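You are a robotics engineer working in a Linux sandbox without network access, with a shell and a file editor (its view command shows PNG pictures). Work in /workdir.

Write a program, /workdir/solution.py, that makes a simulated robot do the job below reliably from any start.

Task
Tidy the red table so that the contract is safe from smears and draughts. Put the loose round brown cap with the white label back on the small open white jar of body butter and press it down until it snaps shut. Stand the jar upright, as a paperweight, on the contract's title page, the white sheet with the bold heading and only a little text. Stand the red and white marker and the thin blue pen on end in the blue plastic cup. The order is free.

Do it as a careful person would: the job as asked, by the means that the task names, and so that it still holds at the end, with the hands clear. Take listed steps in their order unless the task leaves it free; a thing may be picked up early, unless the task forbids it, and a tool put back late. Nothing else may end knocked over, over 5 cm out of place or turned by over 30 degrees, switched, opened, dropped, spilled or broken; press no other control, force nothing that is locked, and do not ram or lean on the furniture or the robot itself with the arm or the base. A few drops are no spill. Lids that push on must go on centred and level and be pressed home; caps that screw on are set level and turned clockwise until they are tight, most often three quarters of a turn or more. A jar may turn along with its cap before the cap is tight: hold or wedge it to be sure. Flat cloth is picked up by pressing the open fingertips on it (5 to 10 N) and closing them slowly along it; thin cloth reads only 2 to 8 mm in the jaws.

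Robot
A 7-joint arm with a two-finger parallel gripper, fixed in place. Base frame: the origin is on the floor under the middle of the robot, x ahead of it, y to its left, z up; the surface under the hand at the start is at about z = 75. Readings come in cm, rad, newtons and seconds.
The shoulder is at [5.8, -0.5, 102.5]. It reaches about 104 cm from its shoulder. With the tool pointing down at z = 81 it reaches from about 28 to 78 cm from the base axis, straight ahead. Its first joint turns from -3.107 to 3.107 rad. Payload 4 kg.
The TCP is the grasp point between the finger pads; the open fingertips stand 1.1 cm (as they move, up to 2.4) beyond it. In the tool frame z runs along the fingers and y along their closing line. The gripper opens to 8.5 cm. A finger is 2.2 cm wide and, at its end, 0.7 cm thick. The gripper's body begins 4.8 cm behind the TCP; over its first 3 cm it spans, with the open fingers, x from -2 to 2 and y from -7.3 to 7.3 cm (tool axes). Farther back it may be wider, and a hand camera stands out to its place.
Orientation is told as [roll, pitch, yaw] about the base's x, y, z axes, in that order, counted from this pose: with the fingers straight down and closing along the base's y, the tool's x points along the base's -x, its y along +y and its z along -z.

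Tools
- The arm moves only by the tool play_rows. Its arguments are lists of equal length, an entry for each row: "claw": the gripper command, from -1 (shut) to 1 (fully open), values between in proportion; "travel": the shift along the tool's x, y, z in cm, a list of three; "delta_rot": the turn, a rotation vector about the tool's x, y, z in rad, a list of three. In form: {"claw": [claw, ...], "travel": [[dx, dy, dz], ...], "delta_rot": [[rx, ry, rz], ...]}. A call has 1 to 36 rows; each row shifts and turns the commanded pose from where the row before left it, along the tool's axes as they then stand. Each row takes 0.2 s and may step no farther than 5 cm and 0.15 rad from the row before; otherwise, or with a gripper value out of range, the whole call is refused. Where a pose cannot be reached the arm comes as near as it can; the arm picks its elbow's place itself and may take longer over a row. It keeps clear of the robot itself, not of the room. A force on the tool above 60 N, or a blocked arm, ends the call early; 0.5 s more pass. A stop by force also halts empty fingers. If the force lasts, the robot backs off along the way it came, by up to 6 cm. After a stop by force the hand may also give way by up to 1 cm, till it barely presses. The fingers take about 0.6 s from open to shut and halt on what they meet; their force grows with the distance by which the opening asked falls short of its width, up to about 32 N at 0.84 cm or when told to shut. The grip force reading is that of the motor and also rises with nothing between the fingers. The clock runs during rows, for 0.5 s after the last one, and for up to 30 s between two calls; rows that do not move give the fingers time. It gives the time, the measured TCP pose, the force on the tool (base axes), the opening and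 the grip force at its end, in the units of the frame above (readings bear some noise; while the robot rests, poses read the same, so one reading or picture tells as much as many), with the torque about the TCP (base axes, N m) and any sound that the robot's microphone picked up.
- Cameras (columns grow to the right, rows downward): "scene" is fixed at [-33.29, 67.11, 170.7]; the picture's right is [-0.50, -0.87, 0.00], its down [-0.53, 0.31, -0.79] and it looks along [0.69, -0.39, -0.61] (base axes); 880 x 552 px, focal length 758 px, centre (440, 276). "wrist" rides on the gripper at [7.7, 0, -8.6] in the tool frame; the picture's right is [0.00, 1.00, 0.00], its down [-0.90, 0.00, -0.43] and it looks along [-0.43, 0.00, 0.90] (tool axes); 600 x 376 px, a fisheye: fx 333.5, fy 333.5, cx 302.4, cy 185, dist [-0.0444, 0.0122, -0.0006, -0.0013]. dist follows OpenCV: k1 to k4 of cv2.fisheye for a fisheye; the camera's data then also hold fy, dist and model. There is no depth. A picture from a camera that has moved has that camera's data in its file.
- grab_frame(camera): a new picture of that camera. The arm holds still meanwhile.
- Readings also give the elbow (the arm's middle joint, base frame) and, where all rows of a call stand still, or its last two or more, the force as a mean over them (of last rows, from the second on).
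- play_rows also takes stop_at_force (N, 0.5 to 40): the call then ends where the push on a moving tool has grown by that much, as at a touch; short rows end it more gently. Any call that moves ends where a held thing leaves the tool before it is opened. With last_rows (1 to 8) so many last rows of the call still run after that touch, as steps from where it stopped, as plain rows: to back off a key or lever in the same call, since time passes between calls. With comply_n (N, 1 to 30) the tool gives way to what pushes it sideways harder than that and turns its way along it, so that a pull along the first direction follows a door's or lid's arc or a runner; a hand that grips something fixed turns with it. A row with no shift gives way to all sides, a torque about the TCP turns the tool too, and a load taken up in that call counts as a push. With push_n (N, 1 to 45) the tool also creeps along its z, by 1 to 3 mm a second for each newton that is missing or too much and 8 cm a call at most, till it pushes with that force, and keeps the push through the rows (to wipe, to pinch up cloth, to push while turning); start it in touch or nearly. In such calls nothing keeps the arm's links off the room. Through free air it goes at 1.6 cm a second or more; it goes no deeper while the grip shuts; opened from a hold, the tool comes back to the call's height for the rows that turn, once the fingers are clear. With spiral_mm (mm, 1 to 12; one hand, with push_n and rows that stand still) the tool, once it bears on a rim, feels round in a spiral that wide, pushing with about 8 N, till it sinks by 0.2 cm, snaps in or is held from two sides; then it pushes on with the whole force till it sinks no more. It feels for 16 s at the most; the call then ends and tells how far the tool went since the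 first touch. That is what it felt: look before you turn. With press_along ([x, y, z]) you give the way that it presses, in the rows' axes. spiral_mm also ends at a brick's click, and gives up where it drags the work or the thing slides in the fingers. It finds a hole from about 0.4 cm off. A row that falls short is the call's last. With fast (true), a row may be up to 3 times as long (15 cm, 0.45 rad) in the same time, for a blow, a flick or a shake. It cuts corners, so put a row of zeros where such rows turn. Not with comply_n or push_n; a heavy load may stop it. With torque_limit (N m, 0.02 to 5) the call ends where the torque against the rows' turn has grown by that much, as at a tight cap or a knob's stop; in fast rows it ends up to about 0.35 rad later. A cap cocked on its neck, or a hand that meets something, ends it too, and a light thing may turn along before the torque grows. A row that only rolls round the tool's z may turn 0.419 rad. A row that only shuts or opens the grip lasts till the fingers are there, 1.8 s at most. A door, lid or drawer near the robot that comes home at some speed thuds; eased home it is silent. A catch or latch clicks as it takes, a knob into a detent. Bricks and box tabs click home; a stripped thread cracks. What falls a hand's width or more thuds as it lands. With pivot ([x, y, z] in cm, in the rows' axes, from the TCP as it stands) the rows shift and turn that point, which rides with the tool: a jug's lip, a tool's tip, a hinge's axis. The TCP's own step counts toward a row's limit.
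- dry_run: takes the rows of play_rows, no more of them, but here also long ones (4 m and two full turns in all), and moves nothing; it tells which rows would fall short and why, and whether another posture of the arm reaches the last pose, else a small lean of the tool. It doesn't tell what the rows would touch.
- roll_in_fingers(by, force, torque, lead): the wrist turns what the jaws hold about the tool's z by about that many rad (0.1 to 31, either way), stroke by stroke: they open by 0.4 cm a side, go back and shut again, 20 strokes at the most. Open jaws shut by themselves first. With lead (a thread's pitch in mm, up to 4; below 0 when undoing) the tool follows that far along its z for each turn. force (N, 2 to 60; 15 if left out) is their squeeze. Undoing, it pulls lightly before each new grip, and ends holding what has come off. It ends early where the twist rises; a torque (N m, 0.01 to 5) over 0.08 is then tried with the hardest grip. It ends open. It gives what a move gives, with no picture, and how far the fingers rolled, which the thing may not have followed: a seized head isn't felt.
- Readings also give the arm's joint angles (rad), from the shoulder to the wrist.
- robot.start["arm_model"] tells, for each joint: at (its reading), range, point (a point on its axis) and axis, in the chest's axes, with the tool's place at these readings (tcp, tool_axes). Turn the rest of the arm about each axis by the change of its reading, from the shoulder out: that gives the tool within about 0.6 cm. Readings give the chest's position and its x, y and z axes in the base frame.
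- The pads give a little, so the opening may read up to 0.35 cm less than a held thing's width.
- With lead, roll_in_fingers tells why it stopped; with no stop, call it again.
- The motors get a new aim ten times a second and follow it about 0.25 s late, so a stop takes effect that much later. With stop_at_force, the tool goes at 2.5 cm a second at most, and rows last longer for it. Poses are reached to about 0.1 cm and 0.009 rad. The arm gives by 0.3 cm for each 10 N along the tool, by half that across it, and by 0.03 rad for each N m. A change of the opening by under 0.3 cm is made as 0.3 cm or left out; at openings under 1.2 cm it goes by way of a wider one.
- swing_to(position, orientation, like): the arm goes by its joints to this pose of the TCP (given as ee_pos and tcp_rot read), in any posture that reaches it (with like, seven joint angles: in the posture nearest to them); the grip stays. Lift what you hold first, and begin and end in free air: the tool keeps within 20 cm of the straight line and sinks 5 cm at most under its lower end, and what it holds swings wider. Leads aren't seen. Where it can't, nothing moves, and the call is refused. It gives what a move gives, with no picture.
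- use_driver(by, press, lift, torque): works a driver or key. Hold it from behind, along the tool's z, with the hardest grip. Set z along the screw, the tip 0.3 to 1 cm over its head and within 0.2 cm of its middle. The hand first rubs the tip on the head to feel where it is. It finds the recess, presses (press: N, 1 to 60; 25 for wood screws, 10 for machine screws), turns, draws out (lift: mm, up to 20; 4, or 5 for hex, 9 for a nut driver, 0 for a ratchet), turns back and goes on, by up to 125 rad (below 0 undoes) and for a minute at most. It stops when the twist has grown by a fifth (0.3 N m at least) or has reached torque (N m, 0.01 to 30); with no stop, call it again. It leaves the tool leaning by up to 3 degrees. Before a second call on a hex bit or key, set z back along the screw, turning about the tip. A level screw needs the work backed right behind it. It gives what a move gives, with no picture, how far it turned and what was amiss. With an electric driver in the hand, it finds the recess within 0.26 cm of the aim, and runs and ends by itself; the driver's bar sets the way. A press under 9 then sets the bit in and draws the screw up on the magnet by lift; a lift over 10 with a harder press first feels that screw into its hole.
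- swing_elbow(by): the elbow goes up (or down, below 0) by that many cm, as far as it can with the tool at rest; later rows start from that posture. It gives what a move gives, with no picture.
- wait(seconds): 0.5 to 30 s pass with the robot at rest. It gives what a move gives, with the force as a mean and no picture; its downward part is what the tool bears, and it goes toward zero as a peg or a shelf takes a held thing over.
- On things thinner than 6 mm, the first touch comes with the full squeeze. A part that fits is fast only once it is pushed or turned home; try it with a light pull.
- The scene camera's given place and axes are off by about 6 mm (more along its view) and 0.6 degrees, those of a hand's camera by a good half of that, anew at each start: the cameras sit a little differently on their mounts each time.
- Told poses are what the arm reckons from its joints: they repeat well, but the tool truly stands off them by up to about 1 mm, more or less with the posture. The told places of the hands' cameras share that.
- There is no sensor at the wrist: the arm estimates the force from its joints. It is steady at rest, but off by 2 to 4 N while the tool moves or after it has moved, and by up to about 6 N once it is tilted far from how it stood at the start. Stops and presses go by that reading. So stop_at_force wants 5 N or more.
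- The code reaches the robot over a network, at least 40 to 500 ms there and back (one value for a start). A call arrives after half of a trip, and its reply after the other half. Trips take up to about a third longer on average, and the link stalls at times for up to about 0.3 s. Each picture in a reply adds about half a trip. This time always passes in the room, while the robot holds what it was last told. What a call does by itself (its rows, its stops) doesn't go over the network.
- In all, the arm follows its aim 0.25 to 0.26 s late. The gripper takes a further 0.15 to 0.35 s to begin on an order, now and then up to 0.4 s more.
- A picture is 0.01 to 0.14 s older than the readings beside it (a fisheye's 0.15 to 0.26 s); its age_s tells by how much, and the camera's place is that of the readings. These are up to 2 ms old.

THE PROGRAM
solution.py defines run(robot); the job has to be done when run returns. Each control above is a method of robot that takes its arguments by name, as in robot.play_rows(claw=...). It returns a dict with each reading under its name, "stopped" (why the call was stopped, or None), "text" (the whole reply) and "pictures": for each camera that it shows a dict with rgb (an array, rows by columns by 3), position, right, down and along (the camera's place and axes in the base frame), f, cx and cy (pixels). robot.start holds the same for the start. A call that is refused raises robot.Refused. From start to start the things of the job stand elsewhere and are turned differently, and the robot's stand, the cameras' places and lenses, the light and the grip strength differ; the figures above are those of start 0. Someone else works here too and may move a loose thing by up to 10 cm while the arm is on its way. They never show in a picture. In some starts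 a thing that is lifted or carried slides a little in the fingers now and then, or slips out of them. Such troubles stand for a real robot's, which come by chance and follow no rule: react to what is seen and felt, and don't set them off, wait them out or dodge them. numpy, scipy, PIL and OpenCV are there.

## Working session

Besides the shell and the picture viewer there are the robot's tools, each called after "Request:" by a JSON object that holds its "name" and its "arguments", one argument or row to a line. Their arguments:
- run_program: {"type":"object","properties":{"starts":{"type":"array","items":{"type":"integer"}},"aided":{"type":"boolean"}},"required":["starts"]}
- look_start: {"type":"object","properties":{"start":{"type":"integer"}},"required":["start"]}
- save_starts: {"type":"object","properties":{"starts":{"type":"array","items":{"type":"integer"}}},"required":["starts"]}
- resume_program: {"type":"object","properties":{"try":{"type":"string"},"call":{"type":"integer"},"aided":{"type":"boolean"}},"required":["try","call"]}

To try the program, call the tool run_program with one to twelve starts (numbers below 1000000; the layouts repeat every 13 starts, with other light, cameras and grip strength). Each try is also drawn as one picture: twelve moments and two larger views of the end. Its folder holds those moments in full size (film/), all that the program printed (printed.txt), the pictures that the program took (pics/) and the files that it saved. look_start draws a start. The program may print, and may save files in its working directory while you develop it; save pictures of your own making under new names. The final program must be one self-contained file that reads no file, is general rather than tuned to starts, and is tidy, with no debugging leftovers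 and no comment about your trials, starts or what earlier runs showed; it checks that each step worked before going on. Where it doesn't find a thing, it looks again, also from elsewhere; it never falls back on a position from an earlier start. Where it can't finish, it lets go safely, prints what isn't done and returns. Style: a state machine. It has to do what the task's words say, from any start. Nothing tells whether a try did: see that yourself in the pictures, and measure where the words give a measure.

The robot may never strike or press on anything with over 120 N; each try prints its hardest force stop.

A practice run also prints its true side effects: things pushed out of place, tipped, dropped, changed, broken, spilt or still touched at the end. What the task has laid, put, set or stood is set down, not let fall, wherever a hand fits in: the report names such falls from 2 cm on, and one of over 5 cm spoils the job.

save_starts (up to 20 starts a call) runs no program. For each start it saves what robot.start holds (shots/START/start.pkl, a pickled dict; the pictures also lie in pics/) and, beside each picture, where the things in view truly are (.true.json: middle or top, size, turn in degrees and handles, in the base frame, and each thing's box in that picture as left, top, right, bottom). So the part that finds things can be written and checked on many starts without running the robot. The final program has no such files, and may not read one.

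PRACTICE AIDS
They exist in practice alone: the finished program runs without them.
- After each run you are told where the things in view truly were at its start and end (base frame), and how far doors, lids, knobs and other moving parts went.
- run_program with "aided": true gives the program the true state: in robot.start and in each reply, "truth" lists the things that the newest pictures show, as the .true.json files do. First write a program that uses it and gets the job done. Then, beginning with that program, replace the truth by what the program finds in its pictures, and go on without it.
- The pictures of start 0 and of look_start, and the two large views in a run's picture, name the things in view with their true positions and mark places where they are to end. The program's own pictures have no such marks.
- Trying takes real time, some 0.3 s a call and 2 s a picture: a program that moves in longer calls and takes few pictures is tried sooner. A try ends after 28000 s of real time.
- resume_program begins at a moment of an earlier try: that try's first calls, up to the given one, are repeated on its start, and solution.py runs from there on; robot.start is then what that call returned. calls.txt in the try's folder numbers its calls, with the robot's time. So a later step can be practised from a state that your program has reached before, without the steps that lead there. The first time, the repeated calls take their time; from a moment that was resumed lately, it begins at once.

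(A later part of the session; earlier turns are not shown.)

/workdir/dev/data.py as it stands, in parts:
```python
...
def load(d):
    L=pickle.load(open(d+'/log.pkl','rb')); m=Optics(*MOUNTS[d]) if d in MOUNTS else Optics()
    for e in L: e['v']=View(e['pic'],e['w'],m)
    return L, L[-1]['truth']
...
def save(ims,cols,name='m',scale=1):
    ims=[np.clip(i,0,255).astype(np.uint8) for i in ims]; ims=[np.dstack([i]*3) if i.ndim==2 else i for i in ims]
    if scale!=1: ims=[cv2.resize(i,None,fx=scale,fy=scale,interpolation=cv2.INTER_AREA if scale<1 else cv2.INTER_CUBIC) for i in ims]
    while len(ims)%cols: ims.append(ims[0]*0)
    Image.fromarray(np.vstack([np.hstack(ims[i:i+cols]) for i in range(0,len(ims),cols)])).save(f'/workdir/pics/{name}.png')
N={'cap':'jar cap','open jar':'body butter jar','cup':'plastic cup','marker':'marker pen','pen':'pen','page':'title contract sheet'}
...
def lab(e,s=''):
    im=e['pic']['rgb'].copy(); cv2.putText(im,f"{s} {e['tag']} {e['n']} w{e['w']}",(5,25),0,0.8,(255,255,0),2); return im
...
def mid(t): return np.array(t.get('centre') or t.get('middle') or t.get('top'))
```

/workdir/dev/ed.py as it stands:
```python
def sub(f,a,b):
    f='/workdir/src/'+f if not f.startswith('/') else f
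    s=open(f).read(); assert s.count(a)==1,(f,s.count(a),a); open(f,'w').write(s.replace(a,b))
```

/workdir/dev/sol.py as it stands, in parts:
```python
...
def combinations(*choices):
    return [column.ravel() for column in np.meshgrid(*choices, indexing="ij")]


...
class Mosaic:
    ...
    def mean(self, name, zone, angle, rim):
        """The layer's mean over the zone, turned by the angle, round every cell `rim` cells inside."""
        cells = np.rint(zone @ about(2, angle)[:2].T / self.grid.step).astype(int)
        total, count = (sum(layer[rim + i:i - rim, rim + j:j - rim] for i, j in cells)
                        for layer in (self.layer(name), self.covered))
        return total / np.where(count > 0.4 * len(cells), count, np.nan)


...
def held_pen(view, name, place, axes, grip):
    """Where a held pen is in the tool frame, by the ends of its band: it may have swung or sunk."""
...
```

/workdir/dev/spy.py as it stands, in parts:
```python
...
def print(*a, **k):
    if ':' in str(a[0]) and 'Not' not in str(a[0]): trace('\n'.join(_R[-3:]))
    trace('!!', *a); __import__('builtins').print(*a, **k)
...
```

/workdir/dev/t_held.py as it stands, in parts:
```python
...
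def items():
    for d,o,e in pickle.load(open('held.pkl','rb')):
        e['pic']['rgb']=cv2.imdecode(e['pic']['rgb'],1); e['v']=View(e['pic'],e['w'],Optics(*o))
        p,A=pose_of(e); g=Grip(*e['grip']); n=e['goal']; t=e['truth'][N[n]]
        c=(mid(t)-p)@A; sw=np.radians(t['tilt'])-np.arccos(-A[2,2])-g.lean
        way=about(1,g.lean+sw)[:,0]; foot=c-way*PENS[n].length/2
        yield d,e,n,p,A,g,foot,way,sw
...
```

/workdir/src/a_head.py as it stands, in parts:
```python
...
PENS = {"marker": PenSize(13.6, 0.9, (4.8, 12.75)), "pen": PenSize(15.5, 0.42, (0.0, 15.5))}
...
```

View /workdir/pics/m.png

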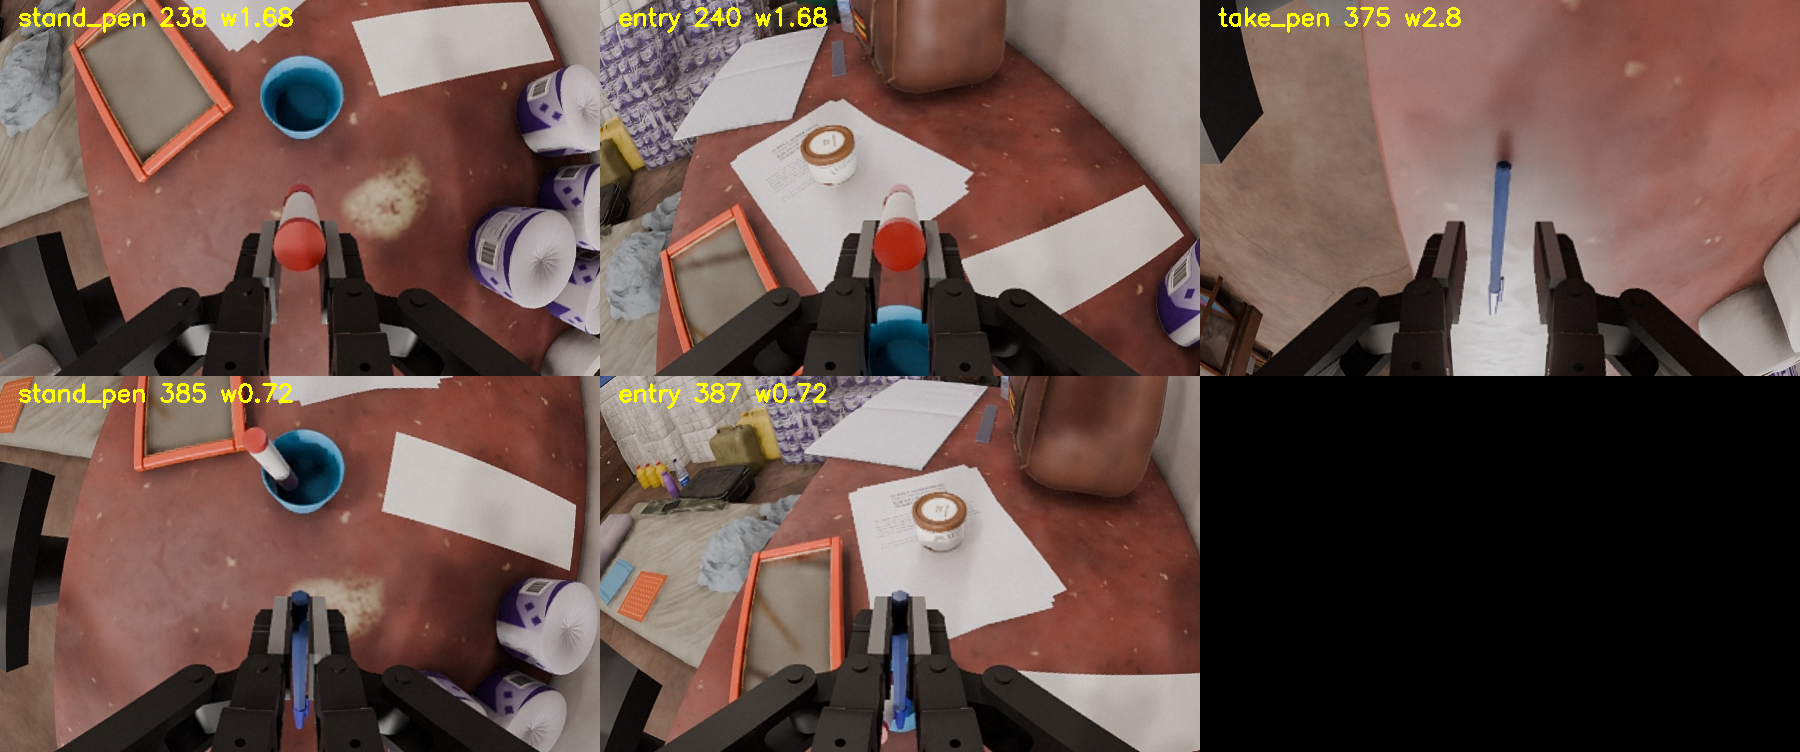

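```bash
cd /workdir; cat src/c_find.py
```

```text
# ---------------------------------------------------------------------------------- finding things

# A sign says that a colour layer is higher in one zone of a thing than in each of some others (or
# than nothing).  It counts 0 where the difference is `none` and 1 where it is `full`.
Sign = namedtuple("Sign", "layer zone others none full")
Pattern = namedtuple("Pattern", "height angle_step sure signs")
Find = namedtuple("Find", "place angle score")


def rings(*radii, count=16):
    return np.vstack([circle(0.0, radius, count) for radius in radii])


def quarters(radius):
    return list(circle(0.0, radius, 24).reshape(4, 6, 3))


def strip(start, end, *sides, count=7):
    return np.array([(along, side, 0.0) for along in np.linspace(start, end, count) for side in sides])


def page_sides(margin):
    along, across = PAGE_LENGTH / 2 + margin, PAGE_WIDTH / 2 + margin
    return [strip(-12, 12, -across), strip(-12, 12, across), strip(along, along, -7, -2, 2, 7, count=1),
            strip(-along, -along, -7, -2, 2, 7, count=1)]


def flanks(start, end, side):
    return [strip(start, end, -side, count=4), strip(start, end, side, count=4)]


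MARKER_BODY, MARKER_CAP = strip(-5.5, 1.5, -0.5, 0.5), strip(2.5, 6.4, -0.5, 0.5, count=4)
HEADING = strip(8.2, 11.4, -3.6, -1.8, 0, 1.8, 3.6, count=5)
CAP_SIGNS = [Sign("pale", rings(1.3, 1.95), quarters(2.55), 0.1, 0.6),
             Sign("yellow", rings(1.3, 1.95), quarters(2.9), -0.01, -0.11),
             Sign("yellow", rings(2.6, 3.2), [rings(4.0)], 0.0, 0.11)]
PATTERNS = {
    "cap": Pattern(CAP_HEIGHT, None, 0.45, CAP_SIGNS),
    "shut jar": Pattern(SHUT_JAR_HEIGHT, None, 0.45, CAP_SIGNS),
    "open jar": Pattern(JAR_HEIGHT, None, 0.65, [
        Sign("red", rings(1.2, 2.2, 2.9), [rings(3.55, count=24)], -0.02, -0.18),
        Sign("pale", rings(2.95, count=24), [rings(3.5, count=24)], 0.1, 0.45),
        Sign("yellow", rings(1.0, 2.0), [rings(3.0, count=24)], -0.01, 0.04),
        Sign("yellow", rings(1.0, 2.0), [], 0.02, 0.07),
        Sign("red", rings(0.8, 1.8, 2.9), [], 0.1, 0.04)]),
    "cup": Pattern(CUP_HEIGHT, None, 0.6, [
        Sign("blue", rings(2.6, 3.25), [rings(3.9, count=24)], 0.15, 0.7),
        Sign("cyan", rings(2.6, 3.25), [], 0.15, 0.4)]),
    "marker": Pattern(0.9, 6, 0.8, [
        Sign("pale", MARKER_BODY, [MARKER_CAP], 0.4, 0.9),
        Sign("red", MARKER_CAP, flanks(2.5, 6.4, 1.5) + [strip(7.5, 7.9, -0.5, 0.5, count=2)], 0.04, 0.2),
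        Sign("red", strip(-6.5, -6.3, -0.3, 0.3, count=2), [strip(-7.9, -7.5, -0.5, 0.5, count=2)], -0.03, 0.15),
        Sign("red", MARKER_CAP, [], 0.41, 0.56),
        Sign("pale", MARKER_BODY, flanks(-5.5, 1.5, 1.5), -0.3, 0.6),
        Sign("red", MARKER_BODY, [], 0.2, 0.03),
        Sign("blue", MARKER_BODY, [], 0.08, 0.0),
        Sign("yellow", MARKER_CAP, [], 0.17, 0.05)]),
    "pen": Pattern(0.45, 4, 0.55, [
        Sign("blue", strip(-7.3, -3.0, 0.0), flanks(-7.3, -3.0, 0.9), 0.05, 0.5),
        Sign("blue", strip(-2.4, 2.6, 0.0), flanks(-2.4, 2.6, 0.9), 0.05, 0.5),
        Sign("blue", strip(3.5, 7.3, 0.0), flanks(3.5, 7.3, 1.0), 0.05, 0.7),
        Sign("blue", strip(-7.4, 7.4, 0.0, count=2), [strip(-8.1, 8.1, 0.0, count=2)], -0.5, 0.5),
        Sign("blue", strip(3.6, 6.6, 0.0), [strip(-6.6, -3.6, 0.0)], -0.35, 0.3)]),
    "page": Pattern(0.1, 6, 0.75, [
        Sign("red", np.vstack(page_sides(-1.0)), page_sides(2.4), -0.03, -0.25),
        Sign("pale", np.vstack(page_sides(-1.0)), page_sides(2.4), 0.15, 0.6),
        Sign("red", strip(-12, 13, -8, -4, 4, 8), [], 0.05, 0.0),
        Sign("blue", strip(-12, 13, -8, -4, 4, 8), [], 0.08, 0.02),
        Sign("pale", HEADING, [strip(8.2, 11.4, -6.0, 6.0, count=3), strip(12.6, 13.6, -3, 0, 3, count=2)],
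             -0.005, -0.07),
        Sign("pale", HEADING, [strip(8.2, 11.4, -6.0, 6.0, count=3)], -0.25, -0.15)]),
}


class Mosaic:
    """The layers of several views laid on one level plane; each cell is the median of the views."""

    def __init__(self, views, grid, height):
        self.views, self.grid = views, grid
        self.pixels = [view.pixels(grid.points(height)) for view in views]
        self.seen = np.array([view.sees(pixels) for view, pixels in zip(views, self.pixels)])
        self.covered = self.seen.any(0).astype(np.float32)
        self.known = {}

    def layer(self, name):
        if name not in self.known:
            values = np.array([view.read(view.layers[name], px) for view, px in zip(self.views, self.pixels)])
            values = np.sort(np.where(self.seen, values, np.nan), axis=0)
            count = self.seen.sum(0)[None]
            middle = [np.take_along_axis(values, k, 0)[0] for k in ((count - 1) // 2, count // 2)]
            self.known[name] = np.nan_to_num(sum(middle) / 2)
        return self.known[name]

    def mean(self, name, zone, angle, rim):
        """The layer's mean over the zone, turned by the angle, round every cell `rim` cells inside."""
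        cells = np.rint(zone @ about(2, angle)[:2].T / self.grid.step).astype(int)
        total, count = (sum(layer[rim + i:i - rim, rim + j:j - rim] for i, j in cells)
                        for layer in (self.layer(name), self.covered))
        return total / np.where(count > 0.4 * len(cells), count, np.nan)


def best_match(views, pattern, area, step, angles):
    extent = max(np.linalg.norm(zone, axis=1).max() for sign in pattern.signs for zone in [sign.zone, *sign.others])
    rim = int(extent / step) + 2
    mosaic = Mosaic(views, Grid(np.add(area, np.array([-1, 1, -1, 1]) * rim * step), step), pattern.height)
    finds = []
    for angle in angles:
        score = 1.0
        for sign in pattern.signs:
            here = mosaic.mean(sign.layer, sign.zone, angle, rim)
            others = [mosaic.mean(sign.layer, zone, angle, rim) for zone in sign.others] or [0.0]
            worth = np.min([(here - other - sign.none) / (sign.full - sign.none) for other in others], axis=0)
            score = score * np.tanh(np.fmax(worth, 0.0))
        cell = np.unravel_index(np.argmax(score), score.shape)
        place = at_height(mosaic.grid.place(np.add(cell, rim)), 0)
        finds.append(Find(place, angle, float(score[cell] ** (1 / len(pattern.signs)) / np.tanh(1.0))))
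    return max(finds, key=lambda find: find.score)


def square(place, reach):
    return place[0] - reach, place[0] + reach, place[1] - reach, place[1] + reach


def search(views, name, area=WORK_AREA, height=None):
    """The best place for a thing within the area, however poor its score."""
    pattern = PATTERNS[name] if height is None else PATTERNS[name]._replace(height=height)
    step = np.radians(pattern.angle_step or 360)
    rough = best_match(views, pattern, area, 0.5 if name == "page" else 0.3, np.arange(0, 2 * np.pi - 0.01, step))
    angles = rough.angle + step * np.linspace(-1, 1, 9) if pattern.angle_step else [0.0]
    return best_match(views, pattern, square(rough.place, 1.0), 0.15 if name == "page" else 0.07, angles)


def find(views, name, area=WORK_AREA, height=None):
    found = search(views, name, area, height)
    return found if found.score > PATTERNS[name].sure else None


def is_gone(view, name, found):
    """Whether red table shows where the thing's white or blue part was."""
    zone = {"marker": MARKER_BODY, "pen": strip(-7.0, 7.0, 0.0, count=15)}.get(name, rings(1.3, 1.8))
    pixels = view.pixels(at_height(found.place, PATTERNS[name].height) + zone @ about(2, found.angle).T)
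    return (view.sees(pixels) & (view.read(view.layers["red"], pixels) > 0.13)).mean() > 0.25


Circle = namedtuple("Circle", "centre radius oval share")


def fit_circle(view, layer, centre, radius):
    """Fit the level circle at which the layer falls off outward; `share` of it lies on that edge."""
    spokes = circle(0.0, 1.0, 72)
    terms = np.column_stack([spokes[:, :2], np.ones(72), spokes[:, 0] ** 2 - spokes[:, 1] ** 2,
                             2 * spokes[:, 0] * spokes[:, 1]])
    for reach in (0.35, 0.2):
        offsets = np.linspace(-reach, reach, 51)
        pixels = view.pixels(centre + (radius + offsets)[:, None] * spokes[:, None])
        fall = -ndimage.gaussian_filter1d(view.read(layer, pixels), 0.05 * 25 / reach, order=1, mode="nearest")
        edge, strength = offsets[fall.argmax(1)], fall.max(1) * view.sees(pixels).all(1)
        clear = strength > max(0.25 * np.percentile(strength, 85), 1e-6)
        if clear.sum() < 12:
            return Circle(centre, radius, 0.0, 0.0)
        fit = least_squares(lambda p: terms[clear, :3] @ p - edge[clear], np.zeros(3), loss="cauchy", f_scale=0.04).x
        centre, radius = centre + [*fit[:2], 0.0], radius + fit[2]
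    misfit = (edge - terms[:, :3] @ fit)[clear]
    oval = np.linalg.norm(np.linalg.lstsq(terms[clear], misfit, rcond=None)[0][3:])
    return Circle(centre, radius, float(oval), float((np.abs(misfit) < 0.08).sum() / 72))


RIMS = {"cap": LABEL_RADIUS, "shut jar": LABEL_RADIUS, "open jar": JAR_RADIUS, "cup": CUP_RADIUS}


def rim_of(view, name, place, height=None):
    layer = view.layers["blue"] if name == "cup" else np.exp(view.layers["pale"])
    return fit_circle(view, layer, at_height(place, PATTERNS[name].height if height is None else height), RIMS[name])


Standing = namedtuple("Standing", "foot way score")
STANDING_SURE = 0.5


def ramp(layer, none, full):
    return np.clip((layer - none) / (full - none), 0, 1)


def pen_colours(view, name):
    """How much each pixel looks like this pen's shaft, and like its plain end."""
    layers = view.layers
    if name == "pen":
        return [ramp(layers["blue"], -0.05, 0.25) * ramp(layers["cyan"], 0.38, 0.25)] * 2
    return ramp(np.abs(layers["blue"]), 0.22, 0.1) * ramp(layers["pale"], 4.3, 4.7), ramp(layers["red"], 0.38, 0.5)


def search_standing(views, name, cup):
    """The line from the cup's floor over its rim that shows this pen best."""
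    size = PENS[name]
    feet = Grid(square(cup.place, 2.4), 0.4).points(CUP_FLOOR).reshape(-1, 3)
    feet = feet[np.linalg.norm((feet - cup.place)[:, :2], axis=1) < CUP_FLOOR_RADIUS - size.radius + 0.4]
    rests = at_height(cup.place, CUP_HEIGHT) + rings(*(CUP_MOUTH - size.radius - np.array([0.1, 0.5, 1.1])), count=60)
    feet, ways = np.repeat(feet, len(rests), axis=0), unit(rests - feet[:, None]).reshape(-1, 3)
    shaft = feet[:, None] + ways[:, None] * np.linspace(5.5, size.length - 2.2, 6)[:, None]
    top = feet[:, None] + ways[:, None] * (size.length - np.array([[0.6], [0.2]]))

    def across(view, colour, points, offset):
        """The mean colour that far to either side of the points; not a number where they are hidden."""
        aside = unit(np.cross(points - view.place, ways[:, None])) * offset
        pixels = view.pixels(points)
        over_rim = np.linalg.norm((view.onto(pixels, CUP_HEIGHT) - cup.place)[..., :2], axis=-1) < CUP_MOUTH
        seen = view.sees(pixels) & (over_rim | (points[..., 2] > TABLE + CUP_HEIGHT))
        return np.where(seen, sum(view.read(colour, view.pixels(points + k * aside)) for k in (-1, 1)) / 2, np.nan)

    shafts, tops = [], []
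    for view in views:
        shaft_colour, top_colour = pen_colours(view, name)
        shafts.append(np.nan_to_num(across(view, shaft_colour, shaft, 0.7 * size.radius), nan=0.7).mean(1))
        inside, outside = (across(view, top_colour, top, offset) for offset in (0.3 * size.radius, size.radius + 0.55))
        tops.append((inside - outside).mean(1))
    worst, next_worst = np.sort(tops, axis=0)[:2].clip(0)
    leniency = 0.75 if name == "marker" else 0.0            # its flat end may glare in one view
    score = np.sqrt(np.mean(shafts, axis=0) * np.nan_to_num(worst + leniency * (next_worst - worst)))
    best = np.argmax(score)
    return Standing(feet[best], ways[best], float(score[best]))


def held_pen(view, name, place, axes, grip):
    """Where a held pen is in the tool frame, by the ends of its band: it may have swung or sunk."""
    size, thin = PENS[name], name == "pen"
    colour = pen_colours(view, name)[0] if thin else ramp(view.layers["red"], 0.35, 0.08)
    rise = 5 * ndimage.gaussian_filter(colour, 2.0, order=(1, 0))
    swing, sink = combinations(np.linspace(-0.4, 0.6, 201), np.linspace(-0.6, 1.0, 41))
    ways, _, far = np.moveaxis(about(1, grip.lean + swing), -1, 0)
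    held_at = (1.0 - grip.anchor[0]) / np.cos(grip.lean)
    feet = grip.anchor + held_at * (about(1, grip.lean)[:, 0] - ways) + far * sink[:, None]
    sides = (-0.6, 0.85) if thin else (-1, -1)
    ends = [feet + ways * along + far * size.radius * side for along, side in zip(size.band, sides)]
    low, high = (view.read(rise, view.pixels(place + end @ axes.T)) for end in ends)
    score = np.sqrt((-low).clip(0) * high.clip(0)) - 0.4 * np.abs(swing) - 0.2 * np.abs(sink)
    best = np.argmax(score)
    return Standing(feet[best], ways[best], float(score[best]))
```

```bash
cd /workdir; cat dev/mkheld.py dev/t_held.py; cat runs/02[2-5]_start*/trace.txt | grep "held" | awk '{print $2}' | sort | uniq -c | tr '\n' ' '; grep -H "held 0.[0-6]\|USED" runs/02[2-5]_start*/trace.txt
```

```text
from data import *
import os
out=[]; cups=[]
for d in sorted(glob.glob('/workdir/runs/0*_start*')):
    r=int(os.path.basename(d)[:3])
    if r<14 or not os.path.exists(d+'/log.pkl'): continue
    D=pickle.load(open(d+'/log.pkl','rb'))
    for i,e in enumerate(D['log']):
        if 'marker pen' not in e['truth']: continue
        if e['tag']=='stand_pen' and e['grip']: out.append((os.path.basename(d),D['optics'],e))
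        if e['tag']=='inspect_cup' and D['log'][i-1]['tag']!='inspect_cup': cups.append((os.path.basename(d),D['optics'],D['log'][i:i+3]))
pickle.dump(out,open('held.pkl','wb')); pickle.dump(cups,open('cups.pkl','wb')); print(len(out),len(cups))
from data import *
def items():
    for d,o,e in pickle.load(open('held.pkl','rb')):
        e['pic']['rgb']=cv2.imdecode(e['pic']['rgb'],1); e['v']=View(e['pic'],e['w'],Optics(*o))
        p,A=pose_of(e); g=Grip(*e['grip']); n=e['goal']; t=e['truth'][N[n]]
        c=(mid(t)-p)@A; sw=np.radians(t['tilt'])-np.arccos(-A[2,2])-g.lean
        way=about(1,g.lean+sw)[:,0]; foot=c-way*PENS[n].length/2
        yield d,e,n,p,A,g,foot,way,sw
if __name__=='__main__':
  for d,e,n,p,A,g,foot,way,sw in items():
    h=held_pen(e['v'],n,p,A,g); R=about(1,g.lean+sw)
    w0=about(1,g.lean)[:,0]; s=(1.0-g.anchor[0])/w0[0]; mv=foot+way*s-(g.anchor+w0*s)
    print(d,e['n'],n,'swing %.2f'%sw,'| est %.2f'%h.score,'shift %.2f'%np.linalg.norm(h.foot-g.anchor),'centre err',(h.foot+h.way*PENS[n].length/2-foot-way*PENS[n].length/2)[[0,2]],'sw %.2f'%(-np.arcsin(h.way[2])-g.lean))
      2 0.00       1 0.65       2 0.76       1 0.77       1 0.78       1 0.81       2 0.82       2 0.83       1 0.84       1 0.85       3 0.86       1 0.87       3 0.88       4 0.89       6 0.92       3 0.93       5 0.94       1 0.95       1 177       1 228       1 240       1 242       1 246       1 249       1 287       1 304       1 357       1 61       9 play_rows       3 the runs/024_start2/trace.txt:   held 0.88 [0.08 0.   0.69] USED
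runs/024_start6/trace.txt:   held 0.65 [2.91 0.   1.68] USED
runs/025_start142/trace.txt:   held 0.00 [0. 0. 0.] 
runs/025_start142/trace.txt:   held 0.00 [0. 0. 0.] 
```

```bash
cd /workdir/dev; python3 mkheld.py; cat > t.py <<'E'
from t_held import *
ims=[]
for d,e,n,p,A,g,foot,way,sw in items():
    h=held_pen(e['v'],n,p,A,g); t=e['truth'][N[n]]
    c=(mid(t)-p)@A; c0=g.load[:,:3].mean(0)
    if np.linalg.norm(c-c0)>0.45 or h.score<0.7:
        print(d,e['n'],n,'lean %.2f'%g.lean,'tilt',t['tilt'],'swing %.2f'%sw,'c-c0',c-c0,'| est %.2f'%h.score,'err',(h.foot+h.way*PENS[n].length/2-c)[[0,2]],'sw %.2f'%(-np.arcsin(h.way[2])-g.lean), 'w',e['w'])
        ims.append(lab(e,d[-7:])[130:376,200:400])
save(ims,6,scale=1.5)
E
python3 t.py; cat ../src/a_head.py | sed -n 1,110p
```

```text
54 121
014_start1 154 marker lean 0.30 tilt 115 swing 1.27 c-c0 [-0.02 -0.11  0.17] | est 0.00 err [ 0.06 -0.02] sw 0.00 w 1.76
017_start1 168 marker lean 0.38 tilt 56 swing 0.16 c-c0 [ 0.27 -0.16  0.75] | est 0.85 err [ 0.04 -0.06] sw 0.15 w 1.68
017_start11 206 marker lean 0.30 tilt 42 swing -0.01 c-c0 [-0.14 -0.08  0.5 ] | est 0.94 err [ 0.3  -0.16] sw 0.01 w 1.68
017_start11 329 pen lean 0.30 tilt 44 swing 0.03 c-c0 [-0.15  0.19  0.44] | est 0.66 err [ 0.21 -0.37] sw 0.01 w 0.77
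017_start9 257 pen lean 0.38 tilt 53 swing 0.10 c-c0 [0.19 0.14 0.4 ] | est 0.89 err [0.01 0.06] sw 0.04 w 0.73
024_start11 245 marker lean 0.30 tilt 42 swing -0.01 c-c0 [-0.09 -0.05  0.47] | est 0.90 err [ 0.26 -0.13] sw 0.01 w 1.68
024_start2 236 marker lean 0.30 tilt 46 swing 0.06 c-c0 [-0.16 -0.15  0.46] | est 0.86 err [ 0.26 -0.15] sw 0.07 w 1.68
024_start6 180 marker lean 0.30 tilt 59 swing 0.29 c-c0 [ 0.44 -0.14  1.41] | est 0.77 err [ 0.18 -0.14] sw 0.29 w 1.68
025_start131 367 pen lean 0.30 tilt 48 swing 0.10 c-c0 [0.32 0.04 0.32] | est 0.85 err [-0.09  0.  ] sw 0.03 w 0.73
025_start142 238 marker lean 0.30 tilt 96 swing 0.93 c-c0 [ 2.55 -0.07  3.52] | est 0.00 err [-2.57 -3.31] sw 0.00 w 1.68
025_start142 385 pen lean 0.30 tilt 48 swing 0.09 c-c0 [-1.82  0.06  0.76] | est 0.00 err [ 1.88 -0.59] sw 0.00 w 0.72
"""Tidy the red table: cap the jar, stand it on the title page, stand both pens in the cup.

The program is a state machine.  It surveys the table with the wrist camera, picks the next
thing that is not done, does it, and surveys again, so that every step is checked by sight.
Lengths are in cm, angles in rad and places in the base frame unless a name says otherwise.
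"""
import copy
import itertools
from collections import Counter, namedtuple
from enum import Enum, auto

import cv2
import numpy as np
from scipy import ndimage
from scipy.optimize import least_squares
from scipy.sparse import coo_matrix
from scipy.sparse.csgraph import dijkstra
from scipy.spatial import cKDTree
from scipy.spatial.transform import Rotation

TABLE = 75.0
UP = np.array([0.0, 0.0, 1.0])
POINTING_DOWN = np.diag([-1.0, 1.0, -1.0])
CAMERA_IN_TOOL = np.array([7.7, 0.0, -8.6])
CAMERA_LEAN = 0.44                  # the tool's lean at which the wrist camera looks straight down
FULL_OPEN = 8.53
WORK_AREA = (20.0, 104.0, -66.0, 84.0)

CAP_RADIUS, CAP_HEIGHT, LABEL_RADIUS = 3.6, 0.92, 2.2
JAR_RADIUS, JAR_HEIGHT, SHUT_JAR_HEIGHT = 3.2, 4.9, 5.3
CUP_RADIUS, CUP_HEIGHT, CUP_FLOOR = 3.6, 7.5, 0.9
CUP_MOUTH, CUP_FLOOR_RADIUS = 3.3, 2.55
PAGE_WIDTH, PAGE_LENGTH = 21.0, 29.7
PenSize = namedtuple("PenSize", "length radius band")   # band: its white or blue part, from the cap's end
PENS = {"marker": PenSize(13.6, 0.9, (4.8, 12.75)), "pen": PenSize(15.5, 0.42, (0.0, 15.5))}


class Trouble(Exception):
    """A step did not go as it should."""


# ---------------------------------------------------------------------------------- geometry

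def unit(v):
    v = np.asarray(v, float)
    return v / np.linalg.norm(v, axis=-1, keepdims=True)


def turn(rotvec):
    return Rotation.from_rotvec(rotvec).as_matrix()


def rotvec_of(matrix):
    return Rotation.from_matrix(matrix).as_rotvec()


def turn_between(a, b):
    return float(np.linalg.norm(rotvec_of(a.T @ b)))


def about(axis, angle):
    """Rotation matrices about the base's x (0), y (1) or z (2)."""
    angle = np.asarray(angle, float)
    i, j = (axis + 1) % 3, (axis + 2) % 3
    m = np.zeros(angle.shape + (3, 3))
    m[..., axis, axis] = 1.0
    m[..., i, i] = m[..., j, j] = np.cos(angle)
    m[..., j, i], m[..., i, j] = np.sin(angle), -np.sin(angle)
    return m


def apply(matrix, v):
    return np.einsum("...ij,...j->...i", matrix, v)


def heading(azimuth):
    return np.stack([np.cos(azimuth), np.sin(azimuth), np.zeros_like(azimuth, float)], -1)


def azimuth_of(v):
    return np.arctan2(v[..., 1], v[..., 0])


def wrap(angle):
    return (angle + np.pi) % (2 * np.pi) - np.pi


def tool_axes(azimuth, lean=0.0):
    """The tool with its camera toward `azimuth` and its fingers leaning that way by `lean`."""
    return about(2, np.add(azimuth, np.pi)) @ about(1, lean) @ POINTING_DOWN


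def combinations(*choices):
    return [column.ravel() for column in np.meshgrid(*choices, indexing="ij")]


def at_height(place, height):
    return np.array([place[0], place[1], TABLE + height])


def gap_between(a, b):
    return float(np.hypot(a[0] - b[0], a[1] - b[1]))


def circle(centre, radius, count=48):
    return centre + radius * heading(np.arange(count) * 2 * np.pi / count)


def finger_reach(opening):
    """How far the fingertips stand beyond the TCP."""
```

View /workdir/pics/m.png

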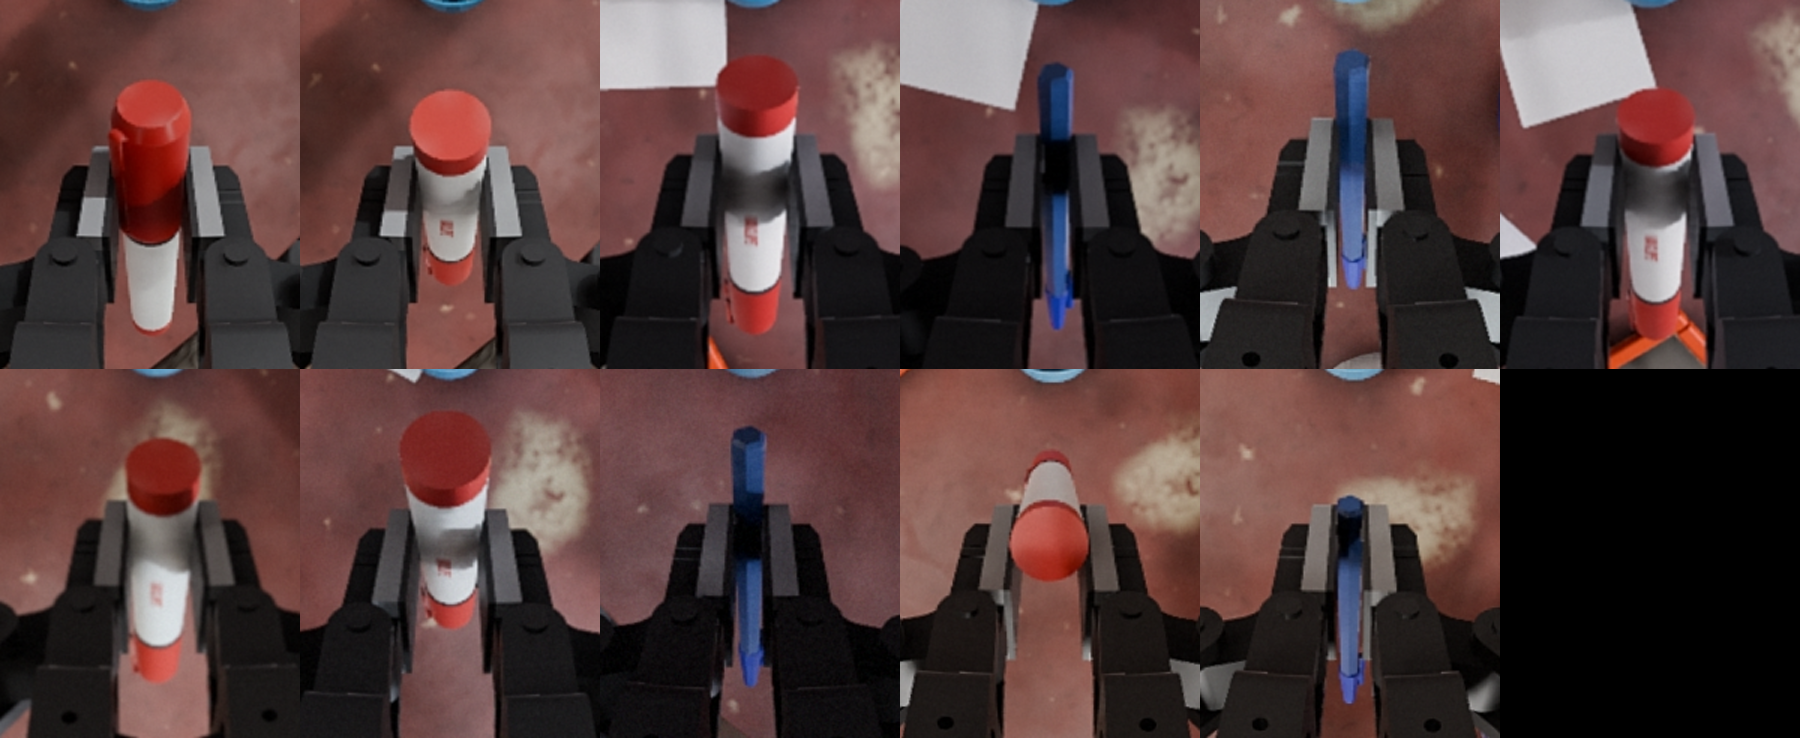

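```bash
cd /workdir/dev; cat ed.py; cat build.sh; python3 - <<'E'
from ed import sub
sub('c_find.py','''    """Where a held pen is in the tool frame, by the ends of its band: it may have swung or sunk."""''','''    """Where a held pen is in the tool frame, by the ends of its band: it may have swung, sunk or slid."""''')
sub('c_find.py','''    swing, sink = combinations(np.linspace(-0.4, 0.6, 201), np.linspace(-0.6, 1.0, 41))
''','''    swing, sink, slide = combinations(np.arange(-0.2, 0.6, 0.005), np.arange(-0.6, 1.0, 0.04), np.arange(0, 3.1, 0.3))
''')
sub('c_find.py','''- ways) + far * sink[:, None]
''','''- ways) + far * sink[:, None] - ways * slide[:, None]
''')
sub('c_find.py','''- 0.4 * np.abs(swing) - 0.2 * np.abs(sink)
''','''- 0.4 * np.abs(swing) - 0.2 * np.abs(sink) - 0.1 * slide
''')
E
sed -i "s/e\['tag'\]=='stand_pen' and e\['grip'\]/e['tag'] in ('stand_pen','entry') and e['grip']/" mkheld.py; python3 mkheld.py
cat > t.py <<'E'
from t_held import *
ims=[]; S={'entry':[], 'stand_pen':[]}
for d,e,n,p,A,g,foot,way,sw in items():
    if d.startswith('014'): continue
    h=held_pen(e['v'],n,p,A,g); t=e['truth'][N[n]]
    c=(mid(t)-p)@A; c0=g.load[:,:3].mean(0); err=(h.foot+h.way*PENS[n].length/2-c)[[0,2]]
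    S[e['tag']].append((h.score,*err))
    if np.linalg.norm(c-c0)>0.6 or h.score<0.6 or np.linalg.norm(err)>0.45:
        print(d,e['n'],e['tag'],n,'c-c0',c-c0,'| est %.2f'%h.score,'err',err,'sw %.2f'%(-np.arcsin(h.way[2])-g.lean), 'shift %.2f'%np.linalg.norm(h.foot-g.anchor))
        ims.append(lab(e,d[-7:])[130:376,200:400])
for k,v in S.items(): v=np.array(v); print(k,len(v),np.percentile(v,[5,50,95],axis=0).T)
save(ims,8,scale=1.1)
E
python3 t.py
```

```text
def sub(f,a,b):
    f='/workdir/src/'+f if not f.startswith('/') else f
    s=open(f).read(); assert s.count(a)==1,(f,s.count(a),a); open(f,'w').write(s.replace(a,b))
#!/bin/bash
cd /workdir; cat src/[a-z]_*.py > dev/sol.py
108 121Traceback (most recent call last):
  File "/workdir/dev/t.py", line 5, in <module>
    h=held_pen(e['v'],n,p,A,g); t=e['truth'][N[n]]
  File "/workdir/dev/sol.py", line 602, in held_pen
    low, high = (view.read(rise, view.pixels(place + end @ axes.T)) for end in ends)
    ^^^^^^^^^
  File "/workdir/dev/sol.py", line 602, in <genexpr>
    low, high = (view.read(rise, view.pixels(place + end @ axes.T)) for end in ends)
                 ~~~~~~~~~^^^^^^^^^^^^^^^^^^^^^^^^^^^^^^^^^^^^^^^^^
  File "/workdir/dev/sol.py", line 290, in read
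    values = cv2.remap(layer.astype(np.float32), flat, None, cv2.INTER_LINEAR)
cv2.error: OpenCV(4.12.0) /io/opencv/modules/imgproc/src/imgwarp.cpp:1713: error: (-215:Assertion failed) dst.cols < SHRT_MAX && dst.rows < SHRT_MAX && src.cols < SHRT_MAX && src.rows < SHRT_MAX in function 'remap'
```

```bash
cd /workdir/dev; python3 - <<'E'
from ed import sub
sub('c_find.py','np.arange(-0.2, 0.6, 0.005), np.arange(-0.6, 1.0, 0.04), np.arange(0, 3.1, 0.3))','np.arange(-0.2, 0.6, 0.01), np.arange(-0.6, 1.0, 0.05), np.arange(0, 3.1, 0.3))')
E
python3 t.py
```

```text
017_start1 168 stand_pen marker c-c0 [ 0.27 -0.16  0.75] | est 0.85 err [ 0.05 -0.05] sw 0.15 shift 1.61
017_start11 208 entry marker c-c0 [-0.59  0.08  0.26] | est 0.88 err [ 0.67 -0.2 ] sw 0.01 shift 0.24
017_start11 331 entry pen c-c0 [-0.41  0.23  0.22] | est 0.60 err [0.22 0.03] sw -0.02 shift 0.47
017_start12 354 entry pen c-c0 [-0.14  0.11  0.32] | est 0.62 err [-0.5  -0.41] sw -0.11 shift 1.40
017_start2 365 entry pen c-c0 [ 0.24 -0.04  0.6 ] | est 0.57 err [-0.03 -0.17] sw 0.07 shift 0.85
024_start11 413 entry pen c-c0 [-0.2   0.09  0.03] | est 0.60 err [ 0.11 -0.58] sw -0.11 shift 1.57
024_start6 180 stand_pen marker c-c0 [ 0.44 -0.14  1.41] | est 0.76 err [ 0.19 -0.12] sw 0.30 shift 3.29
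024_start6 182 entry marker c-c0 [-1.46 -0.1   1.62] | est 0.93 err [ 1.46 -1.62] sw 0.00 shift 0.00
024_start7 243 entry pen c-c0 [-0.2   0.05  0.21] | est 0.46 err [0.01 0.2 ] sw 0.03 shift 0.50
024_start8 256 entry pen c-c0 [-0.04  0.15  0.31] | est 0.38 err [-0.12 -0.03] sw 0.00 shift 0.30
025_start130 241 entry pen c-c0 [0.06 0.12 0.16] | est 0.56 err [-0.07  0.01] sw 0.00 shift 0.00
025_start131 369 entry pen c-c0 [0.23 0.08 0.37] | est 0.81 err [-0.21 -0.82] sw -0.06 shift 1.04
025_start132 300 entry pen c-c0 [-0.06  0.04  0.08] | est 0.58 err [0.02 0.04] sw 0.00 shift 0.05
025_start134 358 entry pen c-c0 [0.07 0.05 0.13] | est 0.68 err [-0.12 -0.76] sw -0.08 shift 1.41
025_start135 466 entry pen c-c0 [0.02 0.11 0.14] | est 0.51 err [-0.05 -0.32] sw -0.03 shift 0.60
025_start139 306 entry pen c-c0 [0.13 0.17 0.18] | est 0.23 err [-0.25 -0.5 ] sw -0.15 shift 1.70
025_start142 238 stand_pen marker c-c0 [ 2.55 -0.07  3.52] | est -0.00 err [-2.57 -3.31] sw 0.00 shift 0.00
025_start142 240 entry marker c-c0 [ 2.56 -0.06  3.55] | est -0.00 err [-2.58 -3.35] sw 0.00 shift 0.00
025_start142 385 stand_pen pen c-c0 [-1.82  0.06  0.76] | est 0.69 err [-0.11  0.1 ] sw 0.01 shift 2.10
025_start142 387 entry pen c-c0 [-1.94  0.11  0.8 ] | est 0.44 err [-0.04 -0.08] sw -0.01 shift 2.10
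entry 52 [[ 0.41  0.86  0.93]
 [-0.26  0.05  0.35]
 [-0.79 -0.08  0.14]]
stand_pen 52 [[ 0.72  0.87  0.93]
 [-0.26  0.04  0.25]
 [-0.21 -0.01  0.16]]
```

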